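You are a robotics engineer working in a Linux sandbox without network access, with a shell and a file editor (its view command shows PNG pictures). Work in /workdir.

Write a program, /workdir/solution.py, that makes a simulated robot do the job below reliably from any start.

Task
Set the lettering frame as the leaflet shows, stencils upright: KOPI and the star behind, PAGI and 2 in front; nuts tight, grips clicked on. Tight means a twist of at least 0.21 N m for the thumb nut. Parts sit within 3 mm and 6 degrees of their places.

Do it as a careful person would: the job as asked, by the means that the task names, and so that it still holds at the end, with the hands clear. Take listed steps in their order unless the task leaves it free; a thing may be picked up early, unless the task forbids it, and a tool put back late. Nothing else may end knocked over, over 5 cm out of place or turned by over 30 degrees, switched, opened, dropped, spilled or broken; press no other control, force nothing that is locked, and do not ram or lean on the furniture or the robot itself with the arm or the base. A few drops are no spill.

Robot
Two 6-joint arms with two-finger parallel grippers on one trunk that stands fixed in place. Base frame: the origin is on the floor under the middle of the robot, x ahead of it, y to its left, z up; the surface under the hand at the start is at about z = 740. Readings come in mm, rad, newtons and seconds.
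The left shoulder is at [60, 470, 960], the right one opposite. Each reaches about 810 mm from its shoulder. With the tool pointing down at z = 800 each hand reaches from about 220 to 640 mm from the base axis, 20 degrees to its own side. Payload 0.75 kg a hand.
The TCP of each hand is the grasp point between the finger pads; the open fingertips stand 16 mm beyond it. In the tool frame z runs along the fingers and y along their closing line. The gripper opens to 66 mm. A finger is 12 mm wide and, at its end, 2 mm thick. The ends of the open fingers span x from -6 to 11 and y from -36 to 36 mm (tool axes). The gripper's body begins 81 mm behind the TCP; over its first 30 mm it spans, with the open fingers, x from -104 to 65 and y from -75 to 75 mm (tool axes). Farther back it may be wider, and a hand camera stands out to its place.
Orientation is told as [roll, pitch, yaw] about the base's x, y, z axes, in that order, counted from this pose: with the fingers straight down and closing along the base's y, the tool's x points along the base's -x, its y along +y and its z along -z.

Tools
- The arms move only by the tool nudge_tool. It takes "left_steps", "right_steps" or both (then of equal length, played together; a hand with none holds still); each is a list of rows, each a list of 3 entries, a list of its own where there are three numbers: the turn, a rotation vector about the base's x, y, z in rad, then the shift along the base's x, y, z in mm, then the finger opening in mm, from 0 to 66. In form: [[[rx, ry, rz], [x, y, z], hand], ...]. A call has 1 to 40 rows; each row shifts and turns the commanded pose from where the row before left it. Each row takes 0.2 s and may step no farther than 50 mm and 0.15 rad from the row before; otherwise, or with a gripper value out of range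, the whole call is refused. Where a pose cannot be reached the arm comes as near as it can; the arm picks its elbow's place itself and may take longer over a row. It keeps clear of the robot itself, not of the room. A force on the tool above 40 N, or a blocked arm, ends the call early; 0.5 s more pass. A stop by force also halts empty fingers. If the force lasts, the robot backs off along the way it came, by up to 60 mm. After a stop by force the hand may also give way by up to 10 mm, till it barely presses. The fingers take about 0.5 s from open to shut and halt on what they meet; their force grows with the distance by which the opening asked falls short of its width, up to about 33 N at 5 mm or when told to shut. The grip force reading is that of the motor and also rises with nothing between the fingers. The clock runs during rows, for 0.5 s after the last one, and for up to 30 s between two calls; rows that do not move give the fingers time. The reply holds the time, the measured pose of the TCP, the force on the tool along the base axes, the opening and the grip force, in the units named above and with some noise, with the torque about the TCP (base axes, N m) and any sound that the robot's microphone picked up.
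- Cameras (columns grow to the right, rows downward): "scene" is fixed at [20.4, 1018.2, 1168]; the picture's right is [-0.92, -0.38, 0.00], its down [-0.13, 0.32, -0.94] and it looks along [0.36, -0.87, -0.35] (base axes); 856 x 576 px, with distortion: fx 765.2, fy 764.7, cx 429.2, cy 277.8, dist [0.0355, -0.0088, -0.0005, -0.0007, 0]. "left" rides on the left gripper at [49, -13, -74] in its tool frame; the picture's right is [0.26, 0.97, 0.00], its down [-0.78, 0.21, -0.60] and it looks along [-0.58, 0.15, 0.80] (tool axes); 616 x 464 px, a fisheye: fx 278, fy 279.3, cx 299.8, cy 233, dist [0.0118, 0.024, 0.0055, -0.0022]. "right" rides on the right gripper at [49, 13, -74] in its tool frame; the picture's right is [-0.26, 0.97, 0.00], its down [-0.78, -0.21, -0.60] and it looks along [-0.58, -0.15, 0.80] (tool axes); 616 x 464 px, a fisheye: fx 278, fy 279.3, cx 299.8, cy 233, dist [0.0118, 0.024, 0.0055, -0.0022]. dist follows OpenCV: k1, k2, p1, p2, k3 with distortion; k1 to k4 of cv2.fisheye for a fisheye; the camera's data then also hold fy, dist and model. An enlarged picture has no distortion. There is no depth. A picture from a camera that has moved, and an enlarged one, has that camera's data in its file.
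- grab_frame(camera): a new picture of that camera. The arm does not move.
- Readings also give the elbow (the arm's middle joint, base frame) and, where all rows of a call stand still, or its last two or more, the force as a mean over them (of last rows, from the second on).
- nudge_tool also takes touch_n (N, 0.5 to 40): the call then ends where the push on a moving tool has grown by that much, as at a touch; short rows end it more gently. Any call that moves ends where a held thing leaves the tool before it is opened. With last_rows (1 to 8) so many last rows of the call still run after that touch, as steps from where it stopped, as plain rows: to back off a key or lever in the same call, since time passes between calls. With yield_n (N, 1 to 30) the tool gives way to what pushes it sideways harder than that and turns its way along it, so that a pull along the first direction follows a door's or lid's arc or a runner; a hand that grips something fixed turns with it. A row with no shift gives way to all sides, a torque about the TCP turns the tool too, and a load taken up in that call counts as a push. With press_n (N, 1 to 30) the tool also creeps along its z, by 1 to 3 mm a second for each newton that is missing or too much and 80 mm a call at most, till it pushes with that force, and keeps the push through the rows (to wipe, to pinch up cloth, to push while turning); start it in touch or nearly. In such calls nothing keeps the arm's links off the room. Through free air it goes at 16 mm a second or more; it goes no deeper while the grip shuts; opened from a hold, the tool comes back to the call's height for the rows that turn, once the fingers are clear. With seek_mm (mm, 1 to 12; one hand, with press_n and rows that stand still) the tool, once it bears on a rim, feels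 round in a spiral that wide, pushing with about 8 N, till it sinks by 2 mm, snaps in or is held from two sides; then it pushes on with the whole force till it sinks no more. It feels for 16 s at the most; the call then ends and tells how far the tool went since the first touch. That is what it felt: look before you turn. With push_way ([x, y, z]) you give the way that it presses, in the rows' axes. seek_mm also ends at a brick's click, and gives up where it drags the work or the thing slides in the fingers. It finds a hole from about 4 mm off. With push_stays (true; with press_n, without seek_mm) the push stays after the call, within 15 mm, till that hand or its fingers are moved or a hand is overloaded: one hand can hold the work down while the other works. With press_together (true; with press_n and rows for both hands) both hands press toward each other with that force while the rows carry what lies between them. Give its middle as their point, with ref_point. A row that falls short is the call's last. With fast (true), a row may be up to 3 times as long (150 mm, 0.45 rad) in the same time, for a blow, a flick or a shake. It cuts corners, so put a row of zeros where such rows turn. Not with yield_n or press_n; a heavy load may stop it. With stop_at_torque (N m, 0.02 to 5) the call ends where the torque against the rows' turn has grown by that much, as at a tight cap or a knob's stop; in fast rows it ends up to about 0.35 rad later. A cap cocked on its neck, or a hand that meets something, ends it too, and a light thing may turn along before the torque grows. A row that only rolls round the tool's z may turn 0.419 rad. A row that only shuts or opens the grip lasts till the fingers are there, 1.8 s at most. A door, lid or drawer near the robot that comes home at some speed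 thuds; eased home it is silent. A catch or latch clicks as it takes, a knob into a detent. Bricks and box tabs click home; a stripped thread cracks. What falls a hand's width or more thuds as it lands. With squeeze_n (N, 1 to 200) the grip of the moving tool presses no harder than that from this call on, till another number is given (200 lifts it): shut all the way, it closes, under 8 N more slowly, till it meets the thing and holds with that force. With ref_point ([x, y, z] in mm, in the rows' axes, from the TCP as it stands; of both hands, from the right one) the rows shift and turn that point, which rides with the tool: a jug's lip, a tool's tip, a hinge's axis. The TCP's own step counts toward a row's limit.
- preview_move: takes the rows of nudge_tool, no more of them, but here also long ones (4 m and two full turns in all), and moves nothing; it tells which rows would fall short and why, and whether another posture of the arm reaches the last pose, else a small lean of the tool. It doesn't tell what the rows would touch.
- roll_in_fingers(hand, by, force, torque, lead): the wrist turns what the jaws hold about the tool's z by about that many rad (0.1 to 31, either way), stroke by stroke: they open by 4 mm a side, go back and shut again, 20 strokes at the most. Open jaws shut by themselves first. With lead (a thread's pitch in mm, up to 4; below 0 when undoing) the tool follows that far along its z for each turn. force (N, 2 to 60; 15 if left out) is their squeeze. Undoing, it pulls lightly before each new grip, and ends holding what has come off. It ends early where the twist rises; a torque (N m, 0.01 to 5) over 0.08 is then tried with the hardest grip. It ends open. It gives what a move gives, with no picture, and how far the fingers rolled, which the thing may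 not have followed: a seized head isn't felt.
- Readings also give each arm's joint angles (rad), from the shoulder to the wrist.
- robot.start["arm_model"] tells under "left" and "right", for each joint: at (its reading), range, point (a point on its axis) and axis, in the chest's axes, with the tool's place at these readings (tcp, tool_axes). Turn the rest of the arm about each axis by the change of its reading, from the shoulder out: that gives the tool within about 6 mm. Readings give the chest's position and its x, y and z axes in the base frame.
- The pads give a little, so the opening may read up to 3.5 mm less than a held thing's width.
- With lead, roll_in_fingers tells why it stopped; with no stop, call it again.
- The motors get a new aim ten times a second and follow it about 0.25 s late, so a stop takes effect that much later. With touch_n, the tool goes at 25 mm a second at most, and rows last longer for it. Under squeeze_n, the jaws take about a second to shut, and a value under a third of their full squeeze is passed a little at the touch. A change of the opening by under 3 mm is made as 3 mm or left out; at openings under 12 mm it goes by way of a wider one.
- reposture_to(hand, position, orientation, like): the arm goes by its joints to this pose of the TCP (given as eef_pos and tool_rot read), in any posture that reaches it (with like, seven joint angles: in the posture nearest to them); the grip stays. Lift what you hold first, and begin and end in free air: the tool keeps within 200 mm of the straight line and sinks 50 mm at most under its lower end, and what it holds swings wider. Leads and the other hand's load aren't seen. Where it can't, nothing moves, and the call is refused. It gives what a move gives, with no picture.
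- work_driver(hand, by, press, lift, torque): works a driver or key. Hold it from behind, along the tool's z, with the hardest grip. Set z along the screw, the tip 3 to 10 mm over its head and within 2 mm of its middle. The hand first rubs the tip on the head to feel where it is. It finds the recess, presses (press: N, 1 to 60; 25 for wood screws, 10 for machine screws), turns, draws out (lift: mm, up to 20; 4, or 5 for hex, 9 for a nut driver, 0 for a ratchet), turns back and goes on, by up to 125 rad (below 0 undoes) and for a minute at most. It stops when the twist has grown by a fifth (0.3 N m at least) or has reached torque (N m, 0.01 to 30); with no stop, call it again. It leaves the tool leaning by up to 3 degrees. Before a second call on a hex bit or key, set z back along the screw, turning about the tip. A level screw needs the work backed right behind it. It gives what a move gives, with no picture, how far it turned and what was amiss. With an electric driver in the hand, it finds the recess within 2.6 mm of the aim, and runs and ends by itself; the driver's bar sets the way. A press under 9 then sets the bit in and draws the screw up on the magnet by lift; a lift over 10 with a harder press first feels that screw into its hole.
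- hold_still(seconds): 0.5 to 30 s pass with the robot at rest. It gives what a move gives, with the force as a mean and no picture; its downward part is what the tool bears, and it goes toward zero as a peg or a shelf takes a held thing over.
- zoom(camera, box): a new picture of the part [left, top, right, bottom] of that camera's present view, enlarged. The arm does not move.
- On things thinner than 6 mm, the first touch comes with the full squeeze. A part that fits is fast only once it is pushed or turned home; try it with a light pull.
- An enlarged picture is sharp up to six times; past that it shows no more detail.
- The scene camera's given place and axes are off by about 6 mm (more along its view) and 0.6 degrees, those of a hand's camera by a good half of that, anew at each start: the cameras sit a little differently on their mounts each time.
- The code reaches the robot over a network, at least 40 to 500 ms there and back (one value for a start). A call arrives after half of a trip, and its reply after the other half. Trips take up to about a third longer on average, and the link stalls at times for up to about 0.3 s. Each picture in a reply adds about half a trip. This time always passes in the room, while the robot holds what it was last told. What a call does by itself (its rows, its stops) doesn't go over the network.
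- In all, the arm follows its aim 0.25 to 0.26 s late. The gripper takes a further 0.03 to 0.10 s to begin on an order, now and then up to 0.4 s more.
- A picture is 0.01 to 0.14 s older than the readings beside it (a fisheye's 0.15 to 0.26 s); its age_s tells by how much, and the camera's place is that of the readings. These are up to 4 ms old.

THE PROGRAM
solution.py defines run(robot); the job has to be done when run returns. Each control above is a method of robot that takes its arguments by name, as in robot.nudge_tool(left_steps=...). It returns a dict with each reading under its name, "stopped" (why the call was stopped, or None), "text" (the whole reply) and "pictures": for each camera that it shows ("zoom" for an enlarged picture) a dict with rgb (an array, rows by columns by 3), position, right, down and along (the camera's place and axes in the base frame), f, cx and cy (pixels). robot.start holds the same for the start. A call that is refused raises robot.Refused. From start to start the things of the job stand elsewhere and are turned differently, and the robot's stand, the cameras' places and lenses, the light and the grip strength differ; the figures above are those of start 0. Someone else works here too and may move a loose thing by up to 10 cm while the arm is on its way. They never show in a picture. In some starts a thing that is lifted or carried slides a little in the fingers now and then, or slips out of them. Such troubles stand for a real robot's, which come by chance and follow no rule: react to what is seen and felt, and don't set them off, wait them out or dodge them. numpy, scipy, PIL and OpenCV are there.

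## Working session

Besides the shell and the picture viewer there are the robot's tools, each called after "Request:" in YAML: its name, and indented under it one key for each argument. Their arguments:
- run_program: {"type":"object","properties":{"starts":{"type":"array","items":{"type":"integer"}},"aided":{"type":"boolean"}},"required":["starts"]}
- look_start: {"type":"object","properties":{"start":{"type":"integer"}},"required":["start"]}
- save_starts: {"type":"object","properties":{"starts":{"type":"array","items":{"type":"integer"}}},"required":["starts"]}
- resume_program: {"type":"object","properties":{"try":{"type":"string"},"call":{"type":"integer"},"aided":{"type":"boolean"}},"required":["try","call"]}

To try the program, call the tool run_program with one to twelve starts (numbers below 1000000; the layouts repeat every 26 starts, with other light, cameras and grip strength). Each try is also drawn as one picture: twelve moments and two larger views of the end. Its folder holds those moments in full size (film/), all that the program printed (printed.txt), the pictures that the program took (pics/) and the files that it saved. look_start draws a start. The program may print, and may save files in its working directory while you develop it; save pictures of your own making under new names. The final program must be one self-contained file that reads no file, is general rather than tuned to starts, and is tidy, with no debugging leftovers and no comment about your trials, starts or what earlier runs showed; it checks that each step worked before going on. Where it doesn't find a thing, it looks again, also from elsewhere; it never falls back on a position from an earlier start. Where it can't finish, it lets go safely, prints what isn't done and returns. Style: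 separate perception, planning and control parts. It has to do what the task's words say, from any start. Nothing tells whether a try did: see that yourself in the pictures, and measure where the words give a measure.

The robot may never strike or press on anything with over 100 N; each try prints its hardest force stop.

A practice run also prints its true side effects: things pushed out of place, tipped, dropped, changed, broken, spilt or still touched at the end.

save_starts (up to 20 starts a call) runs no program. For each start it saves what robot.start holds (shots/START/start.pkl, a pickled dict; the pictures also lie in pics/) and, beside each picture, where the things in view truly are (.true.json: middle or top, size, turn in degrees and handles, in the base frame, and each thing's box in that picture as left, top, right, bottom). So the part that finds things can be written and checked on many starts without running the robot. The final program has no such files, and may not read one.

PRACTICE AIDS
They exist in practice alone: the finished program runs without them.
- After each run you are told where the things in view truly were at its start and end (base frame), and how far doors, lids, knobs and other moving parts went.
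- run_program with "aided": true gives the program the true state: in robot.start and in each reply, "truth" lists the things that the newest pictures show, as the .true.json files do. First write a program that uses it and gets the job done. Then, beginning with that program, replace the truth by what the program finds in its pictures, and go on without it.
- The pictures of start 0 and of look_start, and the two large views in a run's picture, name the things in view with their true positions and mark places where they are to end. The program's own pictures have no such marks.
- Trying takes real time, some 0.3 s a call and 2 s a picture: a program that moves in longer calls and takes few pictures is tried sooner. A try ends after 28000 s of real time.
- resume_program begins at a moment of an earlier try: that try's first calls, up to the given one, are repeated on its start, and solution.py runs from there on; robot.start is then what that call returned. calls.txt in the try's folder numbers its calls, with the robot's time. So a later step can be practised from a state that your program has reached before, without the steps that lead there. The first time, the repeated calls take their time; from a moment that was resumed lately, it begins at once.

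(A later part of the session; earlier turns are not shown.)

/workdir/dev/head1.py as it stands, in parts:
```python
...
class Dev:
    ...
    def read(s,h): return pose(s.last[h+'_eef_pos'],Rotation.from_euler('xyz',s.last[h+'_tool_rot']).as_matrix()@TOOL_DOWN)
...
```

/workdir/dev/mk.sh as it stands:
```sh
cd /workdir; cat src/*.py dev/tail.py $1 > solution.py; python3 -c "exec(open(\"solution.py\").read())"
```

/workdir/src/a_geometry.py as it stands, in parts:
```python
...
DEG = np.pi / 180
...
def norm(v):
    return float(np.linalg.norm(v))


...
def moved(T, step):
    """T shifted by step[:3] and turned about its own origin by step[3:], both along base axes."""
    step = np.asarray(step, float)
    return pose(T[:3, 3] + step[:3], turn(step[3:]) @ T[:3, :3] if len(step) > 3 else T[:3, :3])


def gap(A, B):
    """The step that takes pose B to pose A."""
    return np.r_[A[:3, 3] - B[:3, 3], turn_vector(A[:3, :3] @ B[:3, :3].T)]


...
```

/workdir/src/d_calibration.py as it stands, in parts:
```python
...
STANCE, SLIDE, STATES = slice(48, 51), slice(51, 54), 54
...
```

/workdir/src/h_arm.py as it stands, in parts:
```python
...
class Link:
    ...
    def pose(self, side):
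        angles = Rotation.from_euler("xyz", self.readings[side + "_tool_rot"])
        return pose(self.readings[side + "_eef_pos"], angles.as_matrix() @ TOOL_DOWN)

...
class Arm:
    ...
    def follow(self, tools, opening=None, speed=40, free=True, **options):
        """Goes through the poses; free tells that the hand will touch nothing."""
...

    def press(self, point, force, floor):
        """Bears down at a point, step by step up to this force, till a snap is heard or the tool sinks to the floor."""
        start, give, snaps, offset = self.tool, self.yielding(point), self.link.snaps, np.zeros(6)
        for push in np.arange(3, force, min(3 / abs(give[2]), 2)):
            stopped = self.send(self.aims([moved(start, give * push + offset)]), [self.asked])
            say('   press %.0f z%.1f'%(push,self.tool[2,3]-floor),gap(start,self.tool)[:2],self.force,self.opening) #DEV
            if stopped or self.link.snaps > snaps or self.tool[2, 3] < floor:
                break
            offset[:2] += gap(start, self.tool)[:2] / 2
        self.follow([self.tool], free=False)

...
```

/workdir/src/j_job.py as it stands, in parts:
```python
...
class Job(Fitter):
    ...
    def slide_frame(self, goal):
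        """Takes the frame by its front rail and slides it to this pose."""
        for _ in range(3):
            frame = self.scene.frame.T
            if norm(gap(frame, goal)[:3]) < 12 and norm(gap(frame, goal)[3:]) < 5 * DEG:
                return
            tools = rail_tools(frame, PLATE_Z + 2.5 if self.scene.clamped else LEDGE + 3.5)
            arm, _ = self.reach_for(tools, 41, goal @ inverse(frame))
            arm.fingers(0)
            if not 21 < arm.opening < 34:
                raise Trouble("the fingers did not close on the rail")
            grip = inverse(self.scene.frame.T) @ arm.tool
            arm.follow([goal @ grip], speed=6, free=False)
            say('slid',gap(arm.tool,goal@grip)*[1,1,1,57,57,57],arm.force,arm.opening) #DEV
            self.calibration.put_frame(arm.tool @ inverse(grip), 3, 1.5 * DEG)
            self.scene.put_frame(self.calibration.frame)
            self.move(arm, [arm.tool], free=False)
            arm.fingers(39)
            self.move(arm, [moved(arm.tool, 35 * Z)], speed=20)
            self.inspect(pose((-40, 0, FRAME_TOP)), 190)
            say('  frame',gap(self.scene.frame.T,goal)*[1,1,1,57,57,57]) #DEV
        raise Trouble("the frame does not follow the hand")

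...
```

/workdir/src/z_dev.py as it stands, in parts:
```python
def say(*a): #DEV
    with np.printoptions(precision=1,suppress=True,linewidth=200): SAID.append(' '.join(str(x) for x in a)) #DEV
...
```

```bash
cd /workdir && cat src/d_calibration.py src/d_sight.py | grep -v '^$'
```

```text
# =====================================================================================
# Perception: where the hands truly are
# =====================================================================================
HANDS = ("left", "right")
ARM_SPREAD = np.repeat([2 * DEG, 2 * DEG, 0.7 * DEG, 0.7 * DEG, 6, 0.3 * DEG, 5, 0.6 * DEG], 3)
STANCE, SLIDE, STATES = slice(48, 51), slice(51, 54), 54
VIEW_NOISE = np.linalg.inv(spread(0.3, 0.1 * DEG))
FRAME_NOISE = np.linalg.inv(spread(0.03, 0.01 * DEG))
def carried_over(lever):
    """Turns a step of one point of a rigid body into the step of the point at this lever."""
    return np.block([[np.eye(3), -np.cross(np.eye(3), lever)], [np.zeros((3, 3)), np.eye(3)]])
def both(rotation):
    """A rotation that acts on a step's shift and on its turn."""
    return np.kron(np.eye(2), rotation)
class Calibration:
    """Estimates the errors in the motors' readings from what the cameras see.
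    The bench stays where it was first seen. Each arm has joint offsets (6), joint sag (6), a step of
    its foot (6) and a step of its camera on the mount (6). Then come the robot's stance against the
    bench and the frame's slide on the board (x, y and yaw each).
    """
    def __init__(self, chains, mounts):
        self.chains, self.told_mounts, self.bench = chains, mounts, np.eye(4)
        self.slots = {hand: slice(24 * i, 24 * i + 24) for i, hand in enumerate(HANDS)}
        self.state = np.zeros(STATES)
        self.covariance = np.diag(np.r_[ARM_SPREAD, ARM_SPREAD, 40, 40, 10 * DEG, 0.1, 0.1, 0.03 * DEG] ** 2)
        self.prior, self.sightings = (self.state, self.covariance), []
    def level_step(self, slot):
        x, y, yaw = self.state[slot]
        return moved(swung(np.eye(4), self.bench[:3, 3], Z * yaw), (x, y, 0))
    @property
    def stance(self):
        return self.level_step(STANCE)
    @property
    def frame(self):
        return self.level_step(SLIDE) @ self.bench
    def foot(self, hand):
        x = self.state[self.slots[hand]]
        return self.stance @ moved(swung(np.eye(4), self.chains[hand].shoulder, x[15:18]), x[12:15])
    def mount(self, hand):
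        return moved(self.told_mounts[hand], self.state[self.slots[hand]][18:])
    def joint_errors(self, hand, jacobian):
        x = self.state[self.slots[hand]]
        return x[:6] - x[6:12] * jacobian[2] / 500
    def tool(self, hand, reading):
        """The true pose of a tool whose pose reads like this."""
        chain = self.chains[hand]
        q = chain.solve(reading)
        nominal, jacobian = chain.forward(q)
        return self.foot(hand) @ chain.forward(q + self.joint_errors(hand, jacobian))[0] @ inverse(nominal) @ reading
    def reading(self, hand, tool):
        """How the pose reads when the tool truly is here."""
        to_arm = inverse(self.foot(hand))
        reading = to_arm @ tool
        for _ in range(3):
            reading = moved(reading, gap(to_arm @ tool, to_arm @ self.tool(hand, reading)))
        return reading
    def expect_view(self, hand, reading):
        """The poses of a camera and of the frame, how they move with the state, and their noise."""
        chain, tool = self.chains[hand], self.tool(hand, reading)
        camera = tool @ self.mount(hand)
        q, foot, stance = chain.solve(reading), self.foot(hand), self.stance
        jacobian = chain.forward(q)[1]
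        joints = (carried_over(camera[:3, 3] - tool[:3, 3]) @ both(foot[:3, :3])
                  @ chain.forward(q + self.joint_errors(hand, jacobian))[1])
        slopes = np.zeros((12, STATES))
        slopes[:6, self.slots[hand]] = np.c_[
            joints, -joints * jacobian[2] / 500,
            carried_over(camera[:3, 3] - apply(foot, chain.shoulder)) @ both(stance[:3, :3]), both(tool[:3, :3])]
        slopes[:6, STANCE] = carried_over(camera[:3, 3] - apply(stance, self.bench[:3, 3]))[:, [0, 1, 5]]
        slopes[6:, SLIDE] = np.eye(6)[:, [0, 1, 5]]
        return [camera, self.frame], slopes, block_diag(VIEW_NOISE, FRAME_NOISE)
    def expect_mount(self, hand):
        """The same for a camera's pose on its hand."""
        return [self.mount(hand)], np.eye(STATES)[self.slots[hand]][18:], VIEW_NOISE
    def doubt(self, slopes, noise):
        return slopes @ self.covariance @ slopes.T + noise
    def learn(self, expect, poses, information, remaining):
        """Takes in the poses that a picture gave, fitted with this information and left with this covariance."""
        expected, _, noise = expect()
        firmness = np.linalg.inv(remaining) - information
        pull = information @ np.concatenate([gap(a, b) for a, b in zip(poses, expected)])
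        softening = np.linalg.inv(np.eye(len(pull)) + firmness @ noise)
        self.sightings.append((expect, poses, softening @ firmness, softening @ pull))
        for _ in range(2):
            H = np.linalg.inv(self.prior[1])
            g = H @ (self.prior[0] - self.state)
            for expect, poses, firmness, pull in self.sightings:
                expected, slopes, _ = expect()
                H += slopes.T @ firmness @ slopes
                g += slopes.T @ (pull + firmness @ np.concatenate([gap(a, b) for a, b in zip(poses, expected)]))
            self.covariance = np.linalg.inv(H)
            self.state = self.state + self.covariance @ g
    def put_frame(self, T, shift, angle):
        """The frame has been slid to about this pose."""
        self.state = self.state.copy()
        self.state[SLIDE] = *(T - self.bench)[:2, 3], wrap(yaw_of(T) - yaw_of(self.bench))
        self.loosen_frame(shift, angle)
    def loosen_frame(self, shift=1.5, angle=0.4 * DEG):
        """The frame was touched and may have slid by about this much."""
        self.covariance = (self.covariance + self.covariance.T) / 2
        self.covariance[SLIDE, SLIDE] += np.diag([shift, shift, angle]) ** 2
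        self.prior, self.sightings = (self.state, self.covariance), []
# =====================================================================================
# Perception: the hands' cameras
# =====================================================================================
class Scene:
    """What is known of the things on the bench."""
    def __init__(self):
        self.frame, self.bench = Body(FRAME, np.eye(4), "frame"), Body(BENCH, np.eye(4), "bench")
        self.parts, self.kept_free = [], []
        self.fitted = {}      # the parts that are on the frame, with their poses in its axes
    def put_frame(self, T):
        self.frame.T = T
        for part, place in self.fitted.items():
            part.T = T @ place
    @property
    def loose(self):
        return [part for part in self.parts if part not in self.fitted]
    @property
    def clamped(self):
        return any(part.shape is PLATE for part in self.fitted)
    @property
    def fixtures(self):
        return [self.frame, self.bench]
    @property
    def bodies(self):
        return self.fixtures + self.parts
    @contextlib.contextmanager
    def without(self, *parts):
        before, self.parts = self.parts, [part for part in self.parts if part not in parts]
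        try:
            yield
        finally:
            self.parts = before + [part for part in self.parts if part not in before]
class Sight:
    """Turns the hands' pictures into views whose poses are known against the bench."""
    def __init__(self, calibration, scene):
        self.calibration, self.scene, self.calibrated = calibration, scene, set()
    def view(self, picture, hand, opening, load=None, grip=None):
        view = View(picture)
        view.side, view.opening, view.load, view.grip, view.placed = hand, opening, load, grip, False
        view.reading = view.told @ inverse(self.calibration.told_mounts[hand])
        self.predict(view)
        return view
    def predict(self, view):
        """Puts the view and the frame where the calibration expects them; returns the covariance of that."""
        (view.T, frame), slopes, noise = self.calibration.expect_view(view.side, view.reading)
        self.scene.put_frame(frame)
        view.mount = self.calibration.mount(view.side)
        tool = inverse(view.mount)
        view.carried = hand_bodies(tool, view.opening)
        if view.load:
            view.carried.append(Body(view.load.shape, tool @ inverse(view.grip)))
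        return self.calibration.doubt(slopes, noise)
    @staticmethod
    def enlarged(picture, view):
        """The view of an enlarged picture that was taken from the same place as this view."""
        close = View(picture)
        step = inverse(view.told) @ close.told
        close.T, close.mount = view.T @ step, view.mount @ step
        close.carried = [Body(body.shape, inverse(step) @ body.T) for body in view.carried]
        return close
    def find_frame(self, view):
        """Localises a view of a hand that is not yet calibrated; True if the frame was found."""
        for x, y, yaw in flat_guesses([view], FRAME, BOARD_Z + FRAME_TOP, (250, 800), (-400, 600),
                                      np.arange(-30, 31, 5) * DEG, 3):
            seen = flat_pose(x, y, BOARD_Z, yaw)
            if not self.calibrated:
                self.calibration.bench = self.scene.bench.T = seen
            if self.localise(view, self.calibration.frame @ inverse(seen)):
                self.calibrated.add(view.side)
                return True
        return False
    def follow_frame(self, view):
        """Looks for a frame that has slid far from where it was; True if the view shows it."""
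        before = self.calibration.frame
        shape, level = (PLATE, PLATE_Z + 5) if self.scene.clamped else (FRAME, FRAME_TOP)
        xs, ys = before[:2, 3, None] + (-330, 330)
        for x, y, yaw in flat_guesses([view], shape, BOARD_Z + level, xs, ys, np.arange(-45, 46, 5) * DEG, 3):
            self.calibration.put_frame(flat_pose(x, y, BOARD_Z, yaw), 5, 2 * DEG)
            if self.localise(view):
                return True
        self.calibration.put_frame(before, 5, 2 * DEG)
        self.predict(view)
        return False
    def localise(self, view, hint=np.eye(4), learn=True):
        """Fits a view to the frame and the bench and lets the calibration learn from it; True if it fits."""
        scene = self.scene
        doubt = self.predict(view)
        expected = [view.T, scene.frame.T]
        vague = np.sqrt((np.diag(doubt)[3:6] + (np.diag(doubt)[:3] + np.diag(doubt)[6:9]) / 250 ** 2).max())
        best, landmarks = None, scene.fixtures + [part for part in scene.fitted if part.shape is PLATE]
        for wide in (False, True) if vague < 0.5 * DEG else (True,):
            view.T = hint @ expected[0]
            scene.put_frame(expected[1])
            information = np.linalg.inv(doubt * (4 if wide and vague < 0.5 * DEG else 1))
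            if wide:
                angle = np.clip(2.5 * vague, 2 * DEG, 8 * DEG)
                aim_view(view, landmarks, scene.bodies, angle, np.linspace(-angle, angle, 5) / 2)
            outlines, remaining = fit([(view, body) for body in landmarks], [view, scene.frame], expected, information,
                                      scene.bodies, (8, 5, 5, 4, 2.5) if wide else (4, 2.5), list(scene.fitted))
            share, count = agreement(outlines)
            step = np.r_[gap(view.T, expected[0]), gap(scene.frame.T, expected[1])]
            least_share, least_count = (0.65, 150 if vague > 2 * DEG else 60) if wide else (0.55, 30)
            good = share > least_share and count > least_count and step @ information @ step < 60
            if not best and not wide or good and (not best or count > 1.15 * best[0]): view.share, view.step, view.count, view.chi, view.outlines, view.wide = share, step, count, step @ information @ step, outlines, wide #DEV
            if not hasattr(view,'share'): view.share, view.step, view.count, view.chi, view.outlines, view.wide = share, step, count, step @ information @ step, outlines, wide #DEV
            if good and (not best or count > 1.15 * best[0]):
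                best = count, [view.T, scene.frame.T], information, remaining
            if share > 0.8 or count < 60 * share:
                break
        view.placed = best is not None
        view.contrary = not view.placed and share < 0.35 and sum(map(len, outlines)) > 100
        if best and learn:
            self.calibration.learn(functools.partial(self.calibration.expect_view, view.side, view.reading), *best[1:])
        self.predict(view)
        if best:
            view.T = best[1][0]
        return view.placed
    def fit_mount(self, view):
        """Learns the camera's place on the hand from the outline of the empty fingers."""
        expect = functools.partial(self.calibration.expect_mount, view.side)
        probe, hand = copy.copy(view), hand_bodies(np.eye(4), view.opening)
        (probe.T,), slopes, noise = expect()
        probe.carried, doubt = [], self.calibration.doubt(slopes, noise)
        reaches = (22, 14, 8, 4, 2.5) if np.trace(doubt[:3, :3]) > 4 else (5, 3, 2.5)
        information = np.linalg.inv(doubt)
        outlines, remaining = fit([(probe, tip) for tip in hand[:2]], [probe], [probe.T], information, hand, reaches,
                                  behind=METAL)
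        view.mshare=[agreement([outline])[0] for outline in outlines] #DEV
        if min(agreement([outline])[0] for outline in outlines) > 0.7:
            self.calibration.learn(expect, [probe.T], information, remaining)
    def fit_grip(self, view, part, grip):
        """The tool's pose in the axes of the part that it holds, as the view shows it, and the fit's merit."""
        probe, tool = copy.copy(view), view.T @ inverse(view.mount)
        probe.carried = view.carried[:-1]
        held = Body(part.shape, tool @ inverse(grip))
        axes = both(tool[:3, :3])
        information = axes @ spread((2, 0.5, 2), np.array([1.5, 4, 1.5]) * DEG) @ axes.T
        reaches = (12, 8, 4, 2.5) if view.fisheye else (24, 12, 6, 3)
        merit = refit(held, [probe], self.scene, information, reaches, METAL)
        view.held=held #DEV
        return (inverse(held.T) @ tool if merit > 0.45 else grip), merit
    def fit_post(self, view, shape, T):
        """How far a stud or pin truly stands from this pose, or None if the view does not show it."""
        post = Body(shape, T)
        others = Scene()
        others.frame, others.bench, others.parts = Body(FLAT_FRAME, self.scene.frame.T), self.scene.bench, self.scene.parts
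        merit = refit(post, [view], others, spread((2, 2, 0.01), 1e-4), (24, 12, 6, 3))
        say('  post',round(merit,2),gap(post.T,T)[:3]) #DEV
        return gap(post.T, T)[:3] if merit > 0.4 else None
```

```bash
cd /workdir && python3 - <<'E'
import re
p='src/j_job.py';s=open(p).read()
s=s.replace("""            arm.follow([goal @ grip], speed=6, free=False)
            say('slid',gap(arm.tool,goal@grip)*[1,1,1,57,57,57],arm.force,arm.opening) #DEV
""","""            arm.drag(goal @ grip)
""")
open(p,'w').write(s)
p='src/h_arm.py';s=open(p).read()
s=s.replace("""    def press(self, point, force, floor):""","""    def drag(self, tool):
        \"\"\"Goes level to a pose against the friction of what the hand holds, aiming past it by what it falls short.\"\"\"
        beyond = np.zeros(6)
        for _ in range(4):
            stopped = self.follow([moved(tool, beyond)], speed=6, free=False)
            miss = gap(tool, self.tool) * (1, 1, 0, 0, 0, 1)
            say('  dragged',miss*[1,1,1,57,57,57],self.force,self.opening) #DEV
            beyond += miss
            if stopped or norm(miss[:2]) < 4 or norm(beyond[:2]) > 45:
                break

    def press(self, point, force, floor):""")
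open(p,'w').write(s)
p='src/d_calibration.py';s=open(p).read()
s=s.replace("""        \"\"\"The frame has been slid to about this pose.\"\"\"
        self.state = self.state.copy()
""","""        \"\"\"The frame has been slid to about this pose, and may have taken the board along a little.\"\"\"
        self.state, self.covariance = self.state.copy(), self.covariance.copy()
        self.covariance[STANCE, STANCE] += np.diag([2, 2, 0.3 * DEG]) ** 2
""")
open(p,'w').write(s)
E
sh dev/mk.sh dev/full.py
```

```text
(no output)
```

Request:
run_program:
  starts: [28,51,39,35,36,31,33,46]

```text
start 28: the program ran to its end; ended at 2343 s after 1103 calls; force stops 0; side effects: none; picture: runs/031_start28/film.png
truly, at the start (base frame, mm): letter k stencil middle [463.0, -162.0, 760.0], turned -90.0 degrees; letter o stencil middle [297.0, -234.0, 760.0], turned -90.0 degrees; letter p stencil middle [546.0, -90.0, 760.0], turned -90.0 degrees; letter i stencil middle [380.0, -162.0, 760.0], turned -90.0 degrees; star stencil middle [546.0, -234.0, 760.0], turned -90.0 degrees; letter p stencil middle [297.0, -90.0, 760.0], turned -90.0 degrees; letter a stencil middle [380.0, -234.0, 760.0], turned -90.0 degrees; letter g stencil middle [546.0, -162.0, 760.0], turned -90.0 degrees; letter i stencil middle [463.0, -90.0, 760.0], turned -90.0 degrees; number two stencil middle [297.0, -162.0, 760.0], turned -90.0 degrees; clamp plate middle [421.0, 485.0, 765.0], turned 0.0 degrees; thumb nut middle [321.0, 196.0, 760.0], turned 5.0 degrees; thumb nut middle [312.0, 319.0, 760.0], turned 1.0 degrees; thumb nut middle [302.0, 99.0, 760.0], turned -73.0 degrees; thumb nut middle [284.0, 41.0, 760.0], turned 135.0 degrees; lifting grip middle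 [226.0, 391.0, 753.0], turned 166.0 degrees
truly, at the end (base frame, mm): letter k stencil middle [493.0, 254.0, 766.0], turned -91.0 degrees; letter o stencil middle [492.0, 210.0, 766.0], turned -91.0 degrees; letter p stencil middle [415.0, 255.0, 766.0], turned -92.0 degrees; letter i stencil middle [412.0, 122.0, 766.0], turned -91.0 degrees; star stencil middle [490.0, 76.0, 766.0], turned -91.0 degrees; letter p stencil middle [491.0, 164.0, 766.0], turned -91.0 degrees; letter a stencil middle [414.0, 211.0, 766.0], turned -91.0 degrees; letter g stencil middle [413.0, 166.0, 766.0], turned -91.0 degrees; letter i stencil middle [491.0, 121.0, 766.0], turned -91.0 degrees; number two stencil middle [412.0, 77.0, 766.0], turned -91.0 degrees; clamp plate middle [453.0, 166.0, 779.0], turned 89.0 degrees; thumb nut middle [520.0, 296.0, 792.0], turned 99.0 degrees; thumb nut middle [388.0, 299.0, 792.0], turned -13.0 degrees; thumb nut middle [516.0, 32.0, 792.0], turned 67.0 degrees; thumb nut middle [384.0, 35.0, 792.0], turned -111.0 degrees; lifting grip middle [449.0, -6.0, 782.0], turned -114.0 degrees
OK troubles 2

start 51: the program ran to its end; ended at 2886 s after 1494 calls; force stops 0; side effects: none; picture: runs/031_start51/film.png
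truly, at the start (base frame, mm): letter k stencil middle [563.0, -112.0, 760.0], turned -90.0 degrees; letter o stencil middle [385.0, -196.0, 760.0], turned 122.0 degrees; letter p stencil middle [646.0, -40.0, 760.0], turned -90.0 degrees; letter i stencil middle [480.0, -112.0, 760.0], turned -90.0 degrees; star stencil middle [650.0, -175.0, 760.0], turned -80.0 degrees; letter p stencil middle [397.0, -40.0, 760.0], turned -90.0 degrees; letter a stencil middle [480.0, -184.0, 760.0], turned -90.0 degrees; letter g stencil middle [646.0, -112.0, 760.0], turned -90.0 degrees; letter i stencil middle [547.0, -38.0, 760.0], turned -167.0 degrees; number two stencil middle [383.0, -114.0, 760.0], turned 33.0 degrees; clamp plate middle [521.0, 535.0, 765.0], turned 0.0 degrees; thumb nut middle [383.0, 154.0, 760.0], turned -13.0 degrees; thumb nut middle [401.0, 202.0, 760.0], turned -80.0 degrees; thumb nut middle [345.0, 297.0, 752.0], turned 106.0 degrees; thumb nut middle [345.0, 89.0, 751.0], turned 27.0 degrees; lifting grip middle [434.0, 354.0, 765.0], turned 23.0 degrees
truly, at the end (base frame, mm): letter k stencil middle [590.0, 279.0, 766.0], turned -84.0 degrees; letter o stencil middle [594.0, 235.0, 766.0], turned 96.0 degrees; letter p stencil middle [513.0, 270.0, 766.0], turned -83.0 degrees; letter i stencil middle [527.0, 138.0, 766.0], turned -84.0 degrees; star stencil middle [610.0, 101.0, 766.0], turned -84.0 degrees; letter p stencil middle [599.0, 190.0, 766.0], turned -84.0 degrees; letter a stencil middle [517.0, 226.0, 766.0], turned -84.0 degrees; letter g stencil middle [523.0, 182.0, 766.0], turned -84.0 degrees; letter i stencil middle [605.0, 146.0, 766.0], turned -84.0 degrees; number two stencil middle [532.0, 94.0, 766.0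], turned -84.0 degrees; clamp plate middle [561.0, 187.0, 779.0], turned 96.0 degrees; thumb nut middle [510.0, 47.0, 792.0], turned -67.0 degrees; thumb nut middle [612.0, 324.0, 792.0], turned -167.0 degrees; thumb nut middle [481.0, 310.0, 792.0], turned 177.0 degrees; thumb nut middle [641.0, 62.0, 792.0], turned -157.0 degrees; lifting grip middle [580.0, 15.0, 782.0], turned 133.0 degrees
OK troubles 5

start 39: the program ran to its end; ended at 2538 s after 1190 calls; force stops 0; side effects: none; picture: runs/031_start39/film.png
truly, at the start (base frame, mm): letter k stencil middle [563.0, -112.0, 760.0], turned -90.0 degrees; letter o stencil middle [397.0, -184.0, 760.0], turned -90.0 degrees; letter p stencil middle [630.0, -28.0, 760.0], turned -23.0 degrees; letter i stencil middle [480.0, -112.0, 760.0], turned -90.0 degrees; star stencil middle [646.0, -184.0, 760.0], turned -90.0 degrees; letter p stencil middle [397.0, -40.0, 760.0], turned -90.0 degrees; letter a stencil middle [480.0, -184.0, 760.0], turned -90.0 degrees; letter g stencil middle [646.0, -112.0, 760.0], turned -90.0 degrees; letter i stencil middle [563.0, -40.0, 760.0], turned -90.0 degrees; number two stencil middle [397.0, -112.0, 760.0], turned -90.0 degrees; clamp plate middle [521.0, 535.0, 765.0], turned 0.0 degrees; thumb nut middle [421.0, 271.0, 760.0], turned -118.0 degrees; thumb nut middle [343.0, 233.0, 750.0], turned -103.0 degrees; thumb nut middle [339.0, 189.0, 754.0], turned 83.0 degrees; thumb nut middle [358.0, 71.0, 760.0], turned -64.0 degrees; lifting grip middle [378.0, 415.0, 765.0], turned 88.0 degrees
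truly, at the end (base frame, mm): letter k stencil middle [569.0, 258.0, 766.0], turned -69.0 degrees; letter o stencil middle [586.0, 216.0, 766.0], turned -69.0 degrees; letter p stencil middle [497.0, 230.0, 766.0], turned -69.0 degrees; letter i stencil middle [617.0, 134.0, 766.0], turned -68.0 degrees; star stencil middle [633.0, 92.0, 766.0], turned -69.0 degrees; letter p stencil middle [602.0, 175.0, 766.0], turned -69.0 degrees; letter a stencil middle [513.0, 189.0, 766.0], turned -69.0 degrees; letter g stencil middle [528.0, 147.0, 766.0], turned -69.0 degrees; letter i stencil middle [545.0, 106.0, 766.0], turned -69.0 degrees; number two stencil middle [561.0, 64.0, 766.0], turned -69.0 degrees; clamp plate middle [564.0, 162.0, 779.0], turned 112.0 degrees; thumb nut middle [674.0, 62.0, 792.0], turned -9.0 degrees; thumb nut middle [578.0, 308.0, 792.0], turned 115.0 degrees; thumb nut middle [551.0, 14.0, 792.0], turned -24.0 degrees; thumb nut middle [455.0, 260.0, 792.0], turned 24.0 degrees; lifting grip middle [386.0, 413.0, 765.0], turned 23.0 degrees
FAILED Trouble('no hand can turn the nut') ['the nuts']
troubles 16

start 35: the program ran to its end; ended at 2311 s after 1127 calls; force stops 0; side effects: none; picture: runs/031_start35/film.png
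truly, at the start (base frame, mm): letter k stencil middle [513.0, -262.0, 760.0], turned -90.0 degrees; letter o stencil middle [347.0, -334.0, 760.0], turned -90.0 degrees; letter p stencil middle [596.0, -190.0, 760.0], turned -90.0 degrees; letter i stencil middle [430.0, -262.0, 760.0], turned -90.0 degrees; star stencil middle [596.0, -334.0, 760.0], turned -90.0 degrees; letter p stencil middle [333.0, -180.0, 760.0], turned -134.0 degrees; letter a stencil middle [430.0, -334.0, 760.0], turned -90.0 degrees; letter g stencil middle [582.0, -268.0, 760.0], turned 16.0 degrees; letter i stencil middle [498.0, -200.0, 760.0], turned 174.0 degrees; number two stencil middle [347.0, -262.0, 760.0], turned -90.0 degrees; clamp plate middle [471.0, 385.0, 765.0], turned 0.0 degrees; thumb nut middle [290.0, -37.0, 754.0], turned 89.0 degrees; thumb nut middle [360.0, 103.0, 760.0], turned 121.0 degrees; thumb nut middle [353.0, 28.0, 760.0], turned -90.0 degrees; thumb nut middle [332.0, 157.0, 760.0], turned -146.0 degrees; lifting grip middle [346.0, 260.0, 765.0], turned -87.0 degrees
truly, at the end (base frame, mm): letter k stencil middle [531.0, 141.0, 766.0], turned -87.0 degrees; letter o stencil middle [533.0, 98.0, 766.0], turned -87.0 degrees; letter p stencil middle [453.0, 138.0, 766.0], turned -87.0 degrees; letter i stencil middle [460.0, 4.0, 766.0], turned -87.0 degrees; star stencil middle [539.0, -35.0, 766.0], turned -87.0 degrees; letter p stencil middle [534.0, 53.0, 766.0], turned -87.0 degrees; letter a stencil middle [454.0, 94.0, 766.0], turned -87.0 degrees; letter g stencil middle [458.0, 49.0, 766.0], turned -87.0 degrees; letter i stencil middle [537.0, 9.0, 766.0], turned 93.0 degrees; number two stencil middle [462.0, -40.0, 766.0],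 turned -87.0 degrees; clamp plate middle [497.0, 52.0, 779.0], turned -87.0 degrees; thumb nut middle [437.0, -84.0, 792.0], turned -60.0 degrees; thumb nut middle [555.0, 186.0, 792.0], turned 96.0 degrees; thumb nut middle [569.0, -78.0, 792.0], turned 121.0 degrees; thumb nut middle [423.0, 179.0, 792.0], turned 138.0 degrees; lifting grip middle [505.0, -121.0, 782.0], turned -139.0 degrees
OK troubles 7

start 36: the program ran to its end; ended at 2500 s after 1177 calls; force stops 0; side effects: none; picture: runs/031_start36/film.png
truly, at the start (base frame, mm): letter k stencil middle [504.0, -119.0, 760.0], turned 167.0 degrees; letter o stencil middle [347.0, -184.0, 760.0], turned -90.0 degrees; letter p stencil middle [596.0, -40.0, 760.0], turned -90.0 degrees; letter i stencil middle [430.0, -112.0, 760.0], turned -90.0 degrees; star stencil middle [615.0, -176.0, 760.0], turned -19.0 degrees; letter p stencil middle [347.0, -40.0, 760.0], turned -90.0 degrees; letter a stencil middle [430.0, -184.0, 760.0], turned -90.0 degrees; letter g stencil middle [596.0, -112.0, 760.0], turned -90.0 degrees; letter i stencil middle [513.0, -40.0, 760.0], turned -90.0 degrees; number two stencil middle [347.0, -112.0, 760.0], turned -90.0 degrees; clamp plate middle [471.0, 535.0, 765.0], turned 0.0 degrees; thumb nut middle [282.0, 305.0, 754.0], turned -89.0 degrees; thumb nut middle [359.0, 264.0, 760.0], turned 107.0 degrees; thumb nut middle [288.0, 234.0, 754.0], turned -47.0 degrees; thumb nut middle [289.0, 68.0, 754.0], turned 93.0 degrees; lifting grip middle [310.0, 394.0, 765.0], turned -87.0 degrees
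truly, at the end (base frame, mm): letter k stencil middle [540.0, 284.0, 766.0], turned -85.0 degrees; letter o stencil middle [544.0, 240.0, 766.0], turned -85.0 degrees; letter p stencil middle [462.0, 278.0, 766.0], turned -85.0 degrees; letter i stencil middle [551.0, 151.0, 766.0], turned -85.0 degrees; star stencil middle [554.0, 108.0, 766.0], turned -85.0 degrees; letter p stencil middle [547.0, 196.0, 766.0], turned -85.0 degrees; letter a stencil middle [465.0, 234.0, 766.0], turned -85.0 degrees; letter g stencil middle [470.0, 189.0, 766.0], turned -85.0 degrees; letter i stencil middle [473.0, 145.0, 766.0], turned -85.0 degrees; number two stencil middle [477.0, 101.0, 766.0], turned -85.0 degrees; clamp plate middle [509.0, 192.0, 779.0], turned 95.0 degrees; thumb nut middle [453.0, 55.0, 792.0], turned -84.0 degrees; thumb nut middle [585.0, 66.0, 792.0], turned -17.0 degrees; thumb nut middle [563.0, 329.0, 792.0], turned -131.0 degrees; thumb nut middle [431.0, 318.0, 792.0], turned -151.0 degrees; lifting grip middle [494.0, 364.0, 782.0], turned -122.0 degrees
OK troubles 3

start 31: the program did not end by itself; ended at 256 s after 122 calls; force stops 0; side effects: none; picture: runs/031_start31/film.png
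truly, at the start (base frame, mm): letter k stencil middle [613.0, -212.0, 760.0], turned -90.0 degrees; letter o stencil middle [451.0, -299.0, 760.0], turned -115.0 degrees; letter p stencil middle [696.0, -140.0, 760.0], turned -90.0 degrees; letter i stencil middle [530.0, -212.0, 760.0], turned -90.0 degrees; star stencil middle [696.0, -284.0, 760.0], turned -90.0 degrees; letter p stencil middle [447.0, -140.0, 760.0], turned -90.0 degrees; letter a stencil middle [530.0, -284.0, 760.0], turned -90.0 degrees; letter g stencil middle [696.0, -212.0, 760.0], turned -90.0 degrees; letter i stencil middle [613.0, -140.0, 760.0], turned -90.0 degrees; number two stencil middle [447.0, -212.0, 760.0], turned -90.0 degrees; clamp plate middle [571.0, 435.0, 765.0], turned 0.0 degrees; thumb nut middle [453.0, 210.0, 760.0], turned -90.0 degrees; thumb nut middle [468.0, 128.0, 760.0], turned 38.0 degrees; thumb nut middle [440.0, 14.0, 760.0], turned -66.0 degrees; thumb nut middle [407.0, 144.0, 760.0], turned -83.0 degrees; lifting grip middle [434.0, 264.0, 765.0], turned -61.0 degrees
truly, at the end (base frame, mm): letter k stencil middle [613.0, -212.0, 760.0], turned -90.0 degrees; letter p stencil middle [696.0, -140.0, 760.0], turned -90.0 degrees; letter i stencil middle [530.0, -212.0, 760.0], turned -90.0 degrees; star stencil middle [696.0, -284.0, 760.0], turned -90.0 degrees; letter p stencil middle [447.0, -140.0, 760.0], turned -90.0 degrees; letter a stencil middle [530.0, -284.0, 760.0], turned -90.0 degrees; letter g stencil middle [696.0, -212.0, 760.0], turned -90.0 degrees; letter i stencil middle [613.0, -140.0, 760.0], turned -90.0 degrees; number two stencil middle [447.0, -212.0, 760.0], turned -90.0 degrees; clamp plate middle [571.0, 435.0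, 765.0], turned 0.0 degrees; thumb nut middle [453.0, 210.0, 760.0], turned -90.0 degrees; thumb nut middle [468.0, 128.0, 760.0], turned 38.0 degrees; thumb nut middle [440.0, 14.0, 760.0], turned -66.0 degrees; thumb nut middle [407.0, 144.0, 760.0], turned -83.0 degrees; lifting grip middle [451.0, 273.0, 772.0], turned -152.0 degrees; lifting grip middle [422.0, -46.0, 765.0], turned 99.0 degrees

start 33: the simulator could not run this start; take another

start 46: the program ran to its end; ended at 565 s after 305 calls; force stops 0; side effects: none; picture: runs/031_start46/film.png
truly, at the start (base frame, mm): letter k stencil middle [513.0, -112.0, 760.0], turned -90.0 degrees; letter o stencil middle [347.0, -184.0, 760.0], turned -90.0 degrees; letter p stencil middle [614.0, -36.0, 760.0], turned -109.0 degrees; letter i stencil middle [430.0, -112.0, 760.0], turned -90.0 degrees; star stencil middle [608.0, -178.0, 760.0], turned 173.0 degrees; letter p stencil middle [347.0, -40.0, 760.0], turned -90.0 degrees; letter a stencil middle [415.0, -193.0, 760.0], turned 82.0 degrees; letter g stencil middle [596.0, -112.0, 760.0], turned -90.0 degrees; letter i stencil middle [509.0, -23.0, 760.0], turned -105.0 degrees; number two stencil middle [347.0, -112.0, 760.0], turned -90.0 degrees; clamp plate middle [471.0, 535.0, 765.0], turned 0.0 degrees; thumb nut middle [345.0, 149.0, 760.0], turned 107.0 degrees; thumb nut middle [291.0, 320.0, 754.0], turned -63.0 degrees; thumb nut middle [297.0, 266.0, 753.0], turned -175.0 degrees; thumb nut middle [339.0, 31.0, 760.0], turned 170.0 degrees; lifting grip middle [294.0, 401.0, 758.0], turned 140.0 degrees
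truly, at the end (base frame, mm): letter k stencil middle [544.0, 299.0, 766.0], turned -90.0 degrees; letter o stencil middle [541.0, 254.0, 766.0], turned -90.0 degrees; letter p stencil middle [614.0, -36.0, 760.0], turned -109.0 degrees; letter i stencil middle [540.0, 166.0, 766.0], turned -90.0 degrees; star stencil middle [541.0, 120.0, 766.0], turned -90.0 degrees; letter p stencil middle [540.0, 210.0, 766.0], turned -90.0 degrees; letter a stencil middle [415.0, -193.0, 760.0], turned 82.0 degrees; letter g stencil middle [596.0, -112.0, 760.0], turned -90.0 degrees; letter i stencil middle [509.0, -23.0, 760.0], turned -105.0 degrees; number two stencil middle [347.0, -112.0, 760.0], turned -90.0 degrees; clamp plate middle [471.0, 535.0, 765.0], turned 0.0 degrees; thumb nut middle [345.0, 149.0, 760.0], turned 107.0 degrees; thumb nut middle [291.0, 320.0, 754.0], turned -63.0 degrees; thumb nut middle [297.0, 266.0, 753.0], turned -174.0 degrees; thumb nut middle [339.0, 35.0, 760.0], turned 169.0 degrees; lifting grip middle [293.0, 401.0, 758.0], turned 140.0 degrees
FAILED Trouble('the part is not where it was put') ['bringing the frame within reach']
troubles 10
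```

```bash
cd /workdir; free -m; cat /sys/fs/cgroup/memory.max /sys/fs/cgroup/memory.peak /sys/fs/cgroup/memory.events 2>/dev/null; df -h . | tail -1; du -sh runs/031*; cat runs/031_start31/printed.txt | tail; tail -3 runs/031_start31/calls.txt; for s in 28 51 39 35 36 46; do echo "== $s"; grep 'TROUBLE\|CHECKP' runs/031_start$s/said.txt | cut -c1-100 | sed 's/CHECKPOINT//' | tr '\n' ';'; echo; done
```

```text
               total        used        free      shared  buff/cache   available
Mem:            3984         344        3619          13         242        3639
Swap:              0           0           0
/dev/vda        252G  2.3G   79G   3% /
62M	runs/031_start28
26M	runs/031_start31
131M	runs/031_start33
64M	runs/031_start35
71M	runs/031_start36
89M	runs/031_start39
45M	runs/031_start46
85M	runs/031_start51
120 254.7 s nudge_tool
121 255.5 s nudge_tool
122 256.3 s nudge_tool
== 28
 s1 t 45.3; s2 t 45.3; s3 t 240.4; s4 t 438.8; s5 t 468.8;TROUBLE set_nut the part does not go over its post t 1146.1; s6 t 1667.3; s7 t 2155.5;TROUBLE set_grip the part is not where it was t 2161.3; s8 t 2337.8; s9 t 2337.8;
== 51
 s1 t 183.8; s2 t 183.8;TROUBLE set_stencil the part is not where it was t 196.6;TROUBLE set_stencil the part is not where it was t 310.5; s3 t 535.7;TROUBLE set_stencil the part did not stay where it was put t 886.2; s4 t 927.6; s5 t 951.5;TROUBLE set_nut the fingers did not close on the nut t 1324.0; s6 t 2339.5; s7 t 2736.2;TROUBLE set_grip the part is not where it was t 2742.6; s8 t 2878.4; s9 t 2878.4;
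== 39
 s1 t 187.8; s2 t 187.8;TROUBLE set_stencil the part did not stay where it was put t 314.8;TROUBLE set_stencil the part is not where it was t 469.0; s3 t 595.6; s4 t 829.6; s5 t 857.7;TROUBLE set_nut the fingers did not close on the nut t 1087.7;TROUBLE set_nut the fingers did not close on the nut t 1291.2;TROUBLE set_nut the part is not where it was t 1598.2;TROUBLE set_nut the part did not stay where it was put t 1640.8;TROUBLE set_nut no grip reaches t 2054.1;TROUBLE set_nut no grip reaches t 2057.2;TROUBLE set_nut no grip reaches t 2059.2; s6 t 2460.2;TROUBLE tighten no hand can turn the nut t 2460.2;TROUBLE tighten no hand can turn the nut t 2463.9;TROUBLE tighten no hand can turn the nut t 2466.4;TROUBLE tighten no hand can turn the nut t 2517.7;TROUBLE tighten no hand can turn the nut t 2529.2;TROUBLE tighten no hand can turn the nut t 2531.7;TROUBLE tighten no hand can turn the nut t 2534.1;
== 35
 s1 t 41.0; s2 t 41.0;TROUBLE set_stencil the part is not where it was t 150.8;TROUBLE set_stencil the part is not where it was t 233.1; s3 t 285.2;TROUBLE set_stencil the stencil has not sunk into its pocket t 416.3; s4 t 579.0;TROUBLE set_plate the part is not where it was t 583.1; s5 t 617.5; s6 t 1681.1;TROUBLE tighten the hand was stopped t 1748.9;TROUBLE tighten the hand was stopped t 1819.5; s7 t 2184.1;TROUBLE set_grip the part is not where it was t 2228.6; s8 t 2304.1; s9 t 2304.1;
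== 36
 s1 t 45.2; s2 t 45.2; s3 t 225.0; s4 t 481.4; s5 t 518.0;TROUBLE set_nut the part did not stay where it was put t 868.0;TROUBLE set_nut the part did not stay where it was put t 1185.2; s6 t 1706.6; s7 t 2348.1;TROUBLE set_grip the part is not where it was t 2354.6; s8 t 2495.0; s9 t 2495.0;
== 46
 s1 t 114.8; s2 t 114.8;TROUBLE set_stencil the hand was stopped t 150.1;TROUBLE set_stencil the part did not stay where it was put t 203.6;TROUBLE set_stencil the part is not where it was t 284.4;TROUBLE set_stencil the part did not stay where it was put t 371.0;TROUBLE set_stencil the part is not where it was put t 418.2;TROUBLE set_stencil the part is not where it was put t 458.9;TROUBLE set_stencil the part is not where it was put t 521.4;TROUBLE set_stencil the part is not where it was put t 535.4;TROUBLE set_stencil the part is not where it was put t 548.3;TROUBLE set_stencil the part is not where it was put t 562.0;
```

```bash
cd /workdir && cat src/c_track.py | grep -v '^$'; cat dev/show.py
```

```text
# =====================================================================================
# Perception: pictures and model fitting
# =====================================================================================
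LOOK_NOISE = np.array([0.45, 0.1, 0.06])
class View:
    """A picture with its camera's lens and pose (axes: right, down, along)."""
    def __init__(self, picture):
        self.rgb = np.ascontiguousarray(picture["rgb"])
        u, _, v = np.linalg.svd(np.array([picture[k] for k in ("right", "down", "along")], float).T)
        self.told = pose(picture["position"], u @ v)
        self.T = self.told.copy()
        self.focal = np.array([picture["f"], picture.get("fy", picture["f"])], float)
        self.centre = np.array([picture["cx"], picture["cy"]], float)
        self.fisheye = picture.get("model") == "fisheye"
        self.k = np.array(picture.get("dist", np.zeros(4)), float)
        self.colour = self.rgb.astype(np.float32)
        red, green, blue = cv2.split(np.log(cv2.GaussianBlur(self.colour, (0, 0), 0.8) + 8))
        self.looks = cv2.merge([(red + green + blue) / 3, red - blue, red - green])
        self.carried, self._blurred = [], (0, self.looks)
    @property
    def at(self):
        return self.T[:3, 3]
    @property
    def hand(self):
        """The bodies that ride with the camera."""
        return [Body(b.shape, self.T @ b.T, b.name) for b in self.carried]
    def blurred(self, sigma):
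        if self._blurred[0] != sigma:
            self._blurred = sigma, cv2.GaussianBlur(self.looks, (0, 0), sigma)
        return self._blurred[1]
    def _bend(self, t2):
        k = self.k
        if self.fisheye:
            return 1 + t2 * (k[0] + t2 * (k[1] + t2 * (k[2] + t2 * k[3])))
        return 1 + t2 * (k[0] + t2 * k[1])
    def project(self, points):
        q = (np.asarray(points, float) - self.at) @ self.T[:3, :3]
        r = np.hypot(q[..., 0], q[..., 1]) + 1e-9
        t = np.arctan2(r, q[..., 2])
        t = np.minimum(t, 1.5) if self.fisheye else np.tan(np.minimum(t, 1.05))
        return q[..., :2] * (t * self._bend(t * t) / r)[..., None] * self.focal + self.centre
    def rays(self, pixels):
        q = (np.asarray(pixels, float) - self.centre) / self.focal
        bent = np.linalg.norm(q, axis=-1) + 1e-9
        t = bent
        for _ in range(6):
            t = bent / self._bend(t * t)
        t = t if self.fisheye else np.arctan(t)
        return np.concatenate([q * (np.sin(t) / bent)[..., None], np.cos(t)[..., None]], -1) @ self.T[:3, :3].T
    def on_level(self, pixels, z):
        """Where the rays through these pixels meet the level z."""
        rays = self.rays(pixels)
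        return self.at + rays * ((z - self.at[2]) / np.minimum(rays[..., 2], -1e-3))[..., None]
    def inside(self, pixels, margin=4):
        height, width = self.rgb.shape[:2]
        ok = ((pixels > margin) & (pixels < (width - 1 - margin, height - 1 - margin))).all(-1)
        if self.fisheye:
            ok &= np.linalg.norm(pixels - (width / 2, height / 2), axis=-1) < 0.49 * width - margin
        return ok
    @staticmethod
    def sample(image, pixels):
        flat = np.asarray(pixels, np.float32).reshape(-1, 2)
        count = len(flat)
        flat = np.resize(flat, (count // 1024 + 1, 1024, 2))
        values = cv2.remap(image, flat, None, cv2.INTER_LINEAR, borderMode=cv2.BORDER_REPLICATE)
        return values.reshape((-1,) + image.shape[2:])[:count].reshape(np.shape(pixels)[:-1] + image.shape[2:])
    def visible(self, points, bodies, slack=1.5):
        """Whether the points are in the picture and nothing of the bodies or the hand hides them."""
        offsets = points - self.at
        depth = cast(list(bodies) + self.hand, self.at, unit(offsets))[0]
        return self.inside(self.project(points)) & (depth > np.linalg.norm(offsets, axis=1) - slack)
class Outline:
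    """Points at which a body's paint should end against another paint in one view."""
    def __init__(self, view, body, scene, limit=500, behind=UNKNOWN, clear=3.0):
        self.view, self.body = view, body
        shape, R = body.shape, body.T[:3, :3]
        points = apply(body.T, shape.points)
        facing = np.einsum("ijk,ik->ij", shape.normals, unit(view.at - points) @ R)
        paint = np.where(facing[:, 0] > facing[:, 1], shape.paints[:, 0], shape.paints[:, 1])
        front = facing > 0
        crease = front.all(1) & (shape.paints.max(1) == GREY_SIDE) & (shape.paints.min(1) == GREY)
        keep = np.flatnonzero(((front[:, 0] != front[:, 1]) & (paint != UNKNOWN) | crease)
                              & view.inside(view.project(points)))
        if len(keep) > 3 * limit:
            keep = keep[np.linspace(0, len(keep) - 1, 3 * limit).astype(int)]
        points, paint, crease = points[keep], np.where(crease, GREY, paint)[keep], crease[keep]
        tangents = shape.tangents[keep] @ R.T
        outward = np.where(crease[:, None], shape.normals[keep].sum(1) * (1, 1, 0), shape.normals[keep].sum(1)) @ R.T
        pixels = view.project(points)
        along = view.project(points + tangents * 0.2) - pixels
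        normals = unit(along)[:, ::-1] * (1, -1)
        sign = np.sign(((view.project(points + outward * 0.2) - pixels) * normals).sum(1))
        normals *= sign[:, None]
        bodies = [body] + [b for b in list(scene) + view.hand if b is not body]
        probes = pixels + normals * np.array([-0.7, 1.2, clear])[:, None, None]
        depth, found, owner = (a.reshape(3, -1) for a in cast(bodies, view.at, view.rays(probes.reshape(-1, 2))))
        distance = np.linalg.norm(points - view.at, axis=1)
        found = np.where(owner < 0, behind, found)
        good = (owner[0] == 0) & (depth[0] > distance - 2.5) & (found[1] == found[2]) & (found[1] != paint)
        good &= (depth[1] > distance - 3) & (owner[1] == owner[2]) & (np.linalg.norm(along, axis=1) > 0.02)
        good &= ~((owner[1] == 0) & (found[1] == GREY))
        step = (LOOKS[found[1]] - LOOKS[paint]) / LOOK_NOISE
        size = np.linalg.norm(step, axis=1)
        good &= np.nan_to_num(size) > 0.8
        good = np.flatnonzero(good)
        if len(good) > limit:
            good = good[np.linspace(0, len(good) - 1, limit).astype(int)]
        self.local = shape.points[keep][good]
        self.normals = normals[good]
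        self.weights = (step[good] / size[good, None] / LOOK_NOISE).astype(np.float32)
        self.contrast = size[good]
        self.targets, self.found = pixels[good], np.zeros(len(good), bool)
    def __len__(self):
        return len(self.local)
    def pixels(self):
        return self.view.project(apply(self.body.T, self.local))
    def _profiles(self, image, pixels, offsets):
        across = self.normals[:, None, :] * offsets[None, :, None]
        along = self.normals[:, None, ::-1] * (1.3, -1.3)
        return sum(self.view.sample(image, pixels[:, None] + across + k * along) for k in (-1, 0, 1)) / 3
    def search(self, reach):
        """Finds the expected step of colour within so many pixels across each point."""
        if not len(self):
            return
        pixels, rows = self.pixels(), np.arange(len(self))
        offsets = np.arange(-reach - 1.5, reach + 1.6, 0.5)
        values = np.einsum("ijk,ik->ij", self._profiles(self.view.looks, pixels, offsets), self.weights)
        steps = (values[:, 6:] - values[:, :-6]) / self.contrast[:, None]
        offsets = offsets[3:-3]
        sharp = values[:, 4:-2] - values[:, 2:-4]
        peak = np.zeros(steps.shape, bool)
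        peak[:, 1:-1] = (sharp[:, 1:-1] >= sharp[:, :-2]) & (sharp[:, 1:-1] > sharp[:, 2:])
        merit = np.where(peak, np.minimum(steps, 0.8) * (1 - 0.5 * (offsets / reach) ** 2), 0)
        best = merit.argmax(1)
        self.found = (merit[rows, best] > 0) & (steps[rows, best] > 0.2)
        self.targets = pixels + self.normals * offsets[best, None]
        # The edge lies where the colours of its two sides are mixed half and half.
        fine = np.arange(-2.0, 2.1, 0.5)
        colours = self._profiles(self.view.colour, self.targets, fine)
        first, change = colours[:, 0], colours[:, -1] - colours[:, 0]
        share = np.einsum("ijk,ik->ij", colours - first[:, None], change) / ((change ** 2).sum(1)[:, None] + 1e-6)
        area = (np.clip(share, 0, 1).sum(1) - 0.5) * 0.5
        self.targets += self.normals * np.clip(2.0 - area, -1, 1)[:, None]
    def misses(self):
        return ((self.pixels() - self.targets) * self.normals).sum(1)
    def slopes(self):
        """The points and how their misses change as they move."""
        points = apply(self.body.T, self.local)
        shifted = self.view.project(points + 0.1 * np.eye(3)[:, None]) - self.view.project(points)
        return points, (shifted * self.normals).sum(2).T / 0.1
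    def agreement(self, tolerance=1.3):
        """How many of the points have their edge."""
        return int((self.found & (np.abs(self.misses()) < tolerance)).sum()) if len(self) else 0
def fit(pairs, things, expected, information, scene, reaches=(8, 4, 2.5), riders=(), **outline_options):
    """Moves things (views or bodies) till the outlines of the (view, body) pairs lie on the pictures' edges.
    The information matrix holds them to their expected poses; the riders go with the last of the things.
    Returns the outlines and the poses' covariance.
    """
    slot = {id(thing): slice(6 * i, 6 * i + 6) for i, thing in enumerate(things)}
    outlines = []
    for turn_number, reach in enumerate(reaches):
        if turn_number == 0 or reaches[turn_number - 1] > 3:
            outlines = [Outline(view, body, scene, **outline_options) for view, body in pairs]
        for outline in outlines:
            outline.search(reach)
        for scale in np.geomspace(reach * 0.7, max(reach * 0.2, 0.6), 4):
            H = information.copy()
            g = information @ np.concatenate([gap(thing.T, T) for thing, T in zip(things, expected)])
            for outline in filter(len, outlines):
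                miss = outline.misses()
                points, slopes = outline.slopes()
                weight = outline.found / (1 + (miss / scale) ** 2) ** 2 / max(scale, 1.2) ** 2
                J = np.zeros((len(miss), len(g)))
                for thing, sign in ((things[-1] if outline.body in riders else outline.body, 1), (outline.view, -1)):
                    if id(thing) in slot:
                        J[:, slot[id(thing)]] = sign * np.c_[slopes, np.cross(points - thing.at, slopes)]
                H += J.T @ (J * weight[:, None])
                g += J.T @ (miss * weight)
            step = -np.linalg.solve(H, g)
            for thing in things:
                before, thing.T = thing.T, moved(thing.T, step[slot[id(thing)]])
            for rider in riders:
                rider.T = things[-1].T @ inverse(before) @ rider.T
    return outlines, np.linalg.inv(H)
def agreement(outlines, tolerance=1.3):
    """The share of outline points that have their edge, and their number."""
    count = sum(o.agreement(tolerance) for o in outlines)
    return count / max(sum(map(len, outlines)), 1), count
def merit_of(outlines, tolerance=0.9):
    """From 0 to 1: how closely the outlines lie on the pictures' edges; few points count for less."""
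    misses = np.concatenate([np.where(o.found, o.misses(), 99) for o in outlines if len(o)] + [[99] * 6])
    return float(np.exp(-0.5 * (misses / tolerance) ** 2).mean())
def edge_scores(outlines, pixel_sets, blur):
    """For each trial placing of the outlines' points, how much of the expected steps is there."""
    view = outlines[0].view
    looks = view.blurred(blur / 2)
    normals = np.vstack([o.normals for o in outlines]) * blur
    weights = np.vstack([o.weights / o.contrast[:, None] for o in outlines])
    steps = view.sample(looks, pixel_sets + normals) - view.sample(looks, pixel_sets - normals)
    return (np.clip((steps * weights).sum(-1), -0.2, 0.7) * view.inside(pixel_sets)).mean(-1)
def aim_view(view, bodies, scene, angle, rolls=(0,)):
    """Coarse search for a view's orientation within this angle."""
    outlines = [o for o in (Outline(view, b, scene, 300 // len(bodies) + 40) for b in bodies) if len(o)]
    if not outlines:
        return
    points = np.vstack([apply(o.body.T, o.local) for o in outlines]) - view.at
    blur = max(2.5, angle * view.focal[0] / 8)
    grid = np.arange(-angle, angle + 1e-6, blur / view.focal[0])
    trials = np.array(list(itertools.product(grid, grid, rolls))) @ view.T[:3, :3].T
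    pixels = view.project(np.einsum("nj,tjk->tnk", points, Rotation.from_rotvec(trials).as_matrix()) + view.at)
    scores = edge_scores(outlines, pixels, blur) * (1 - 0.1 * (trials ** 2).sum(1) / angle ** 2)
    view.T = moved(view.T, np.r_[0, 0, 0, trials[scores.argmax()]])
exec(open('/workdir/dev/lib.py').read())
import argparse
p=argparse.ArgumentParser();p.add_argument('run');p.add_argument('idx',type=int,nargs='+');p.add_argument('-k',type=float,default=1);p.add_argument('-n',type=int,default=3);p.add_argument('-f',default='dev/a.png');p.add_argument('-r',action='store_true');p.add_argument('-c',type=int,nargs=4)
a=p.parse_args();show(a.run,a.idx,a.k,a.n,a.f,not a.r,a.c)
```

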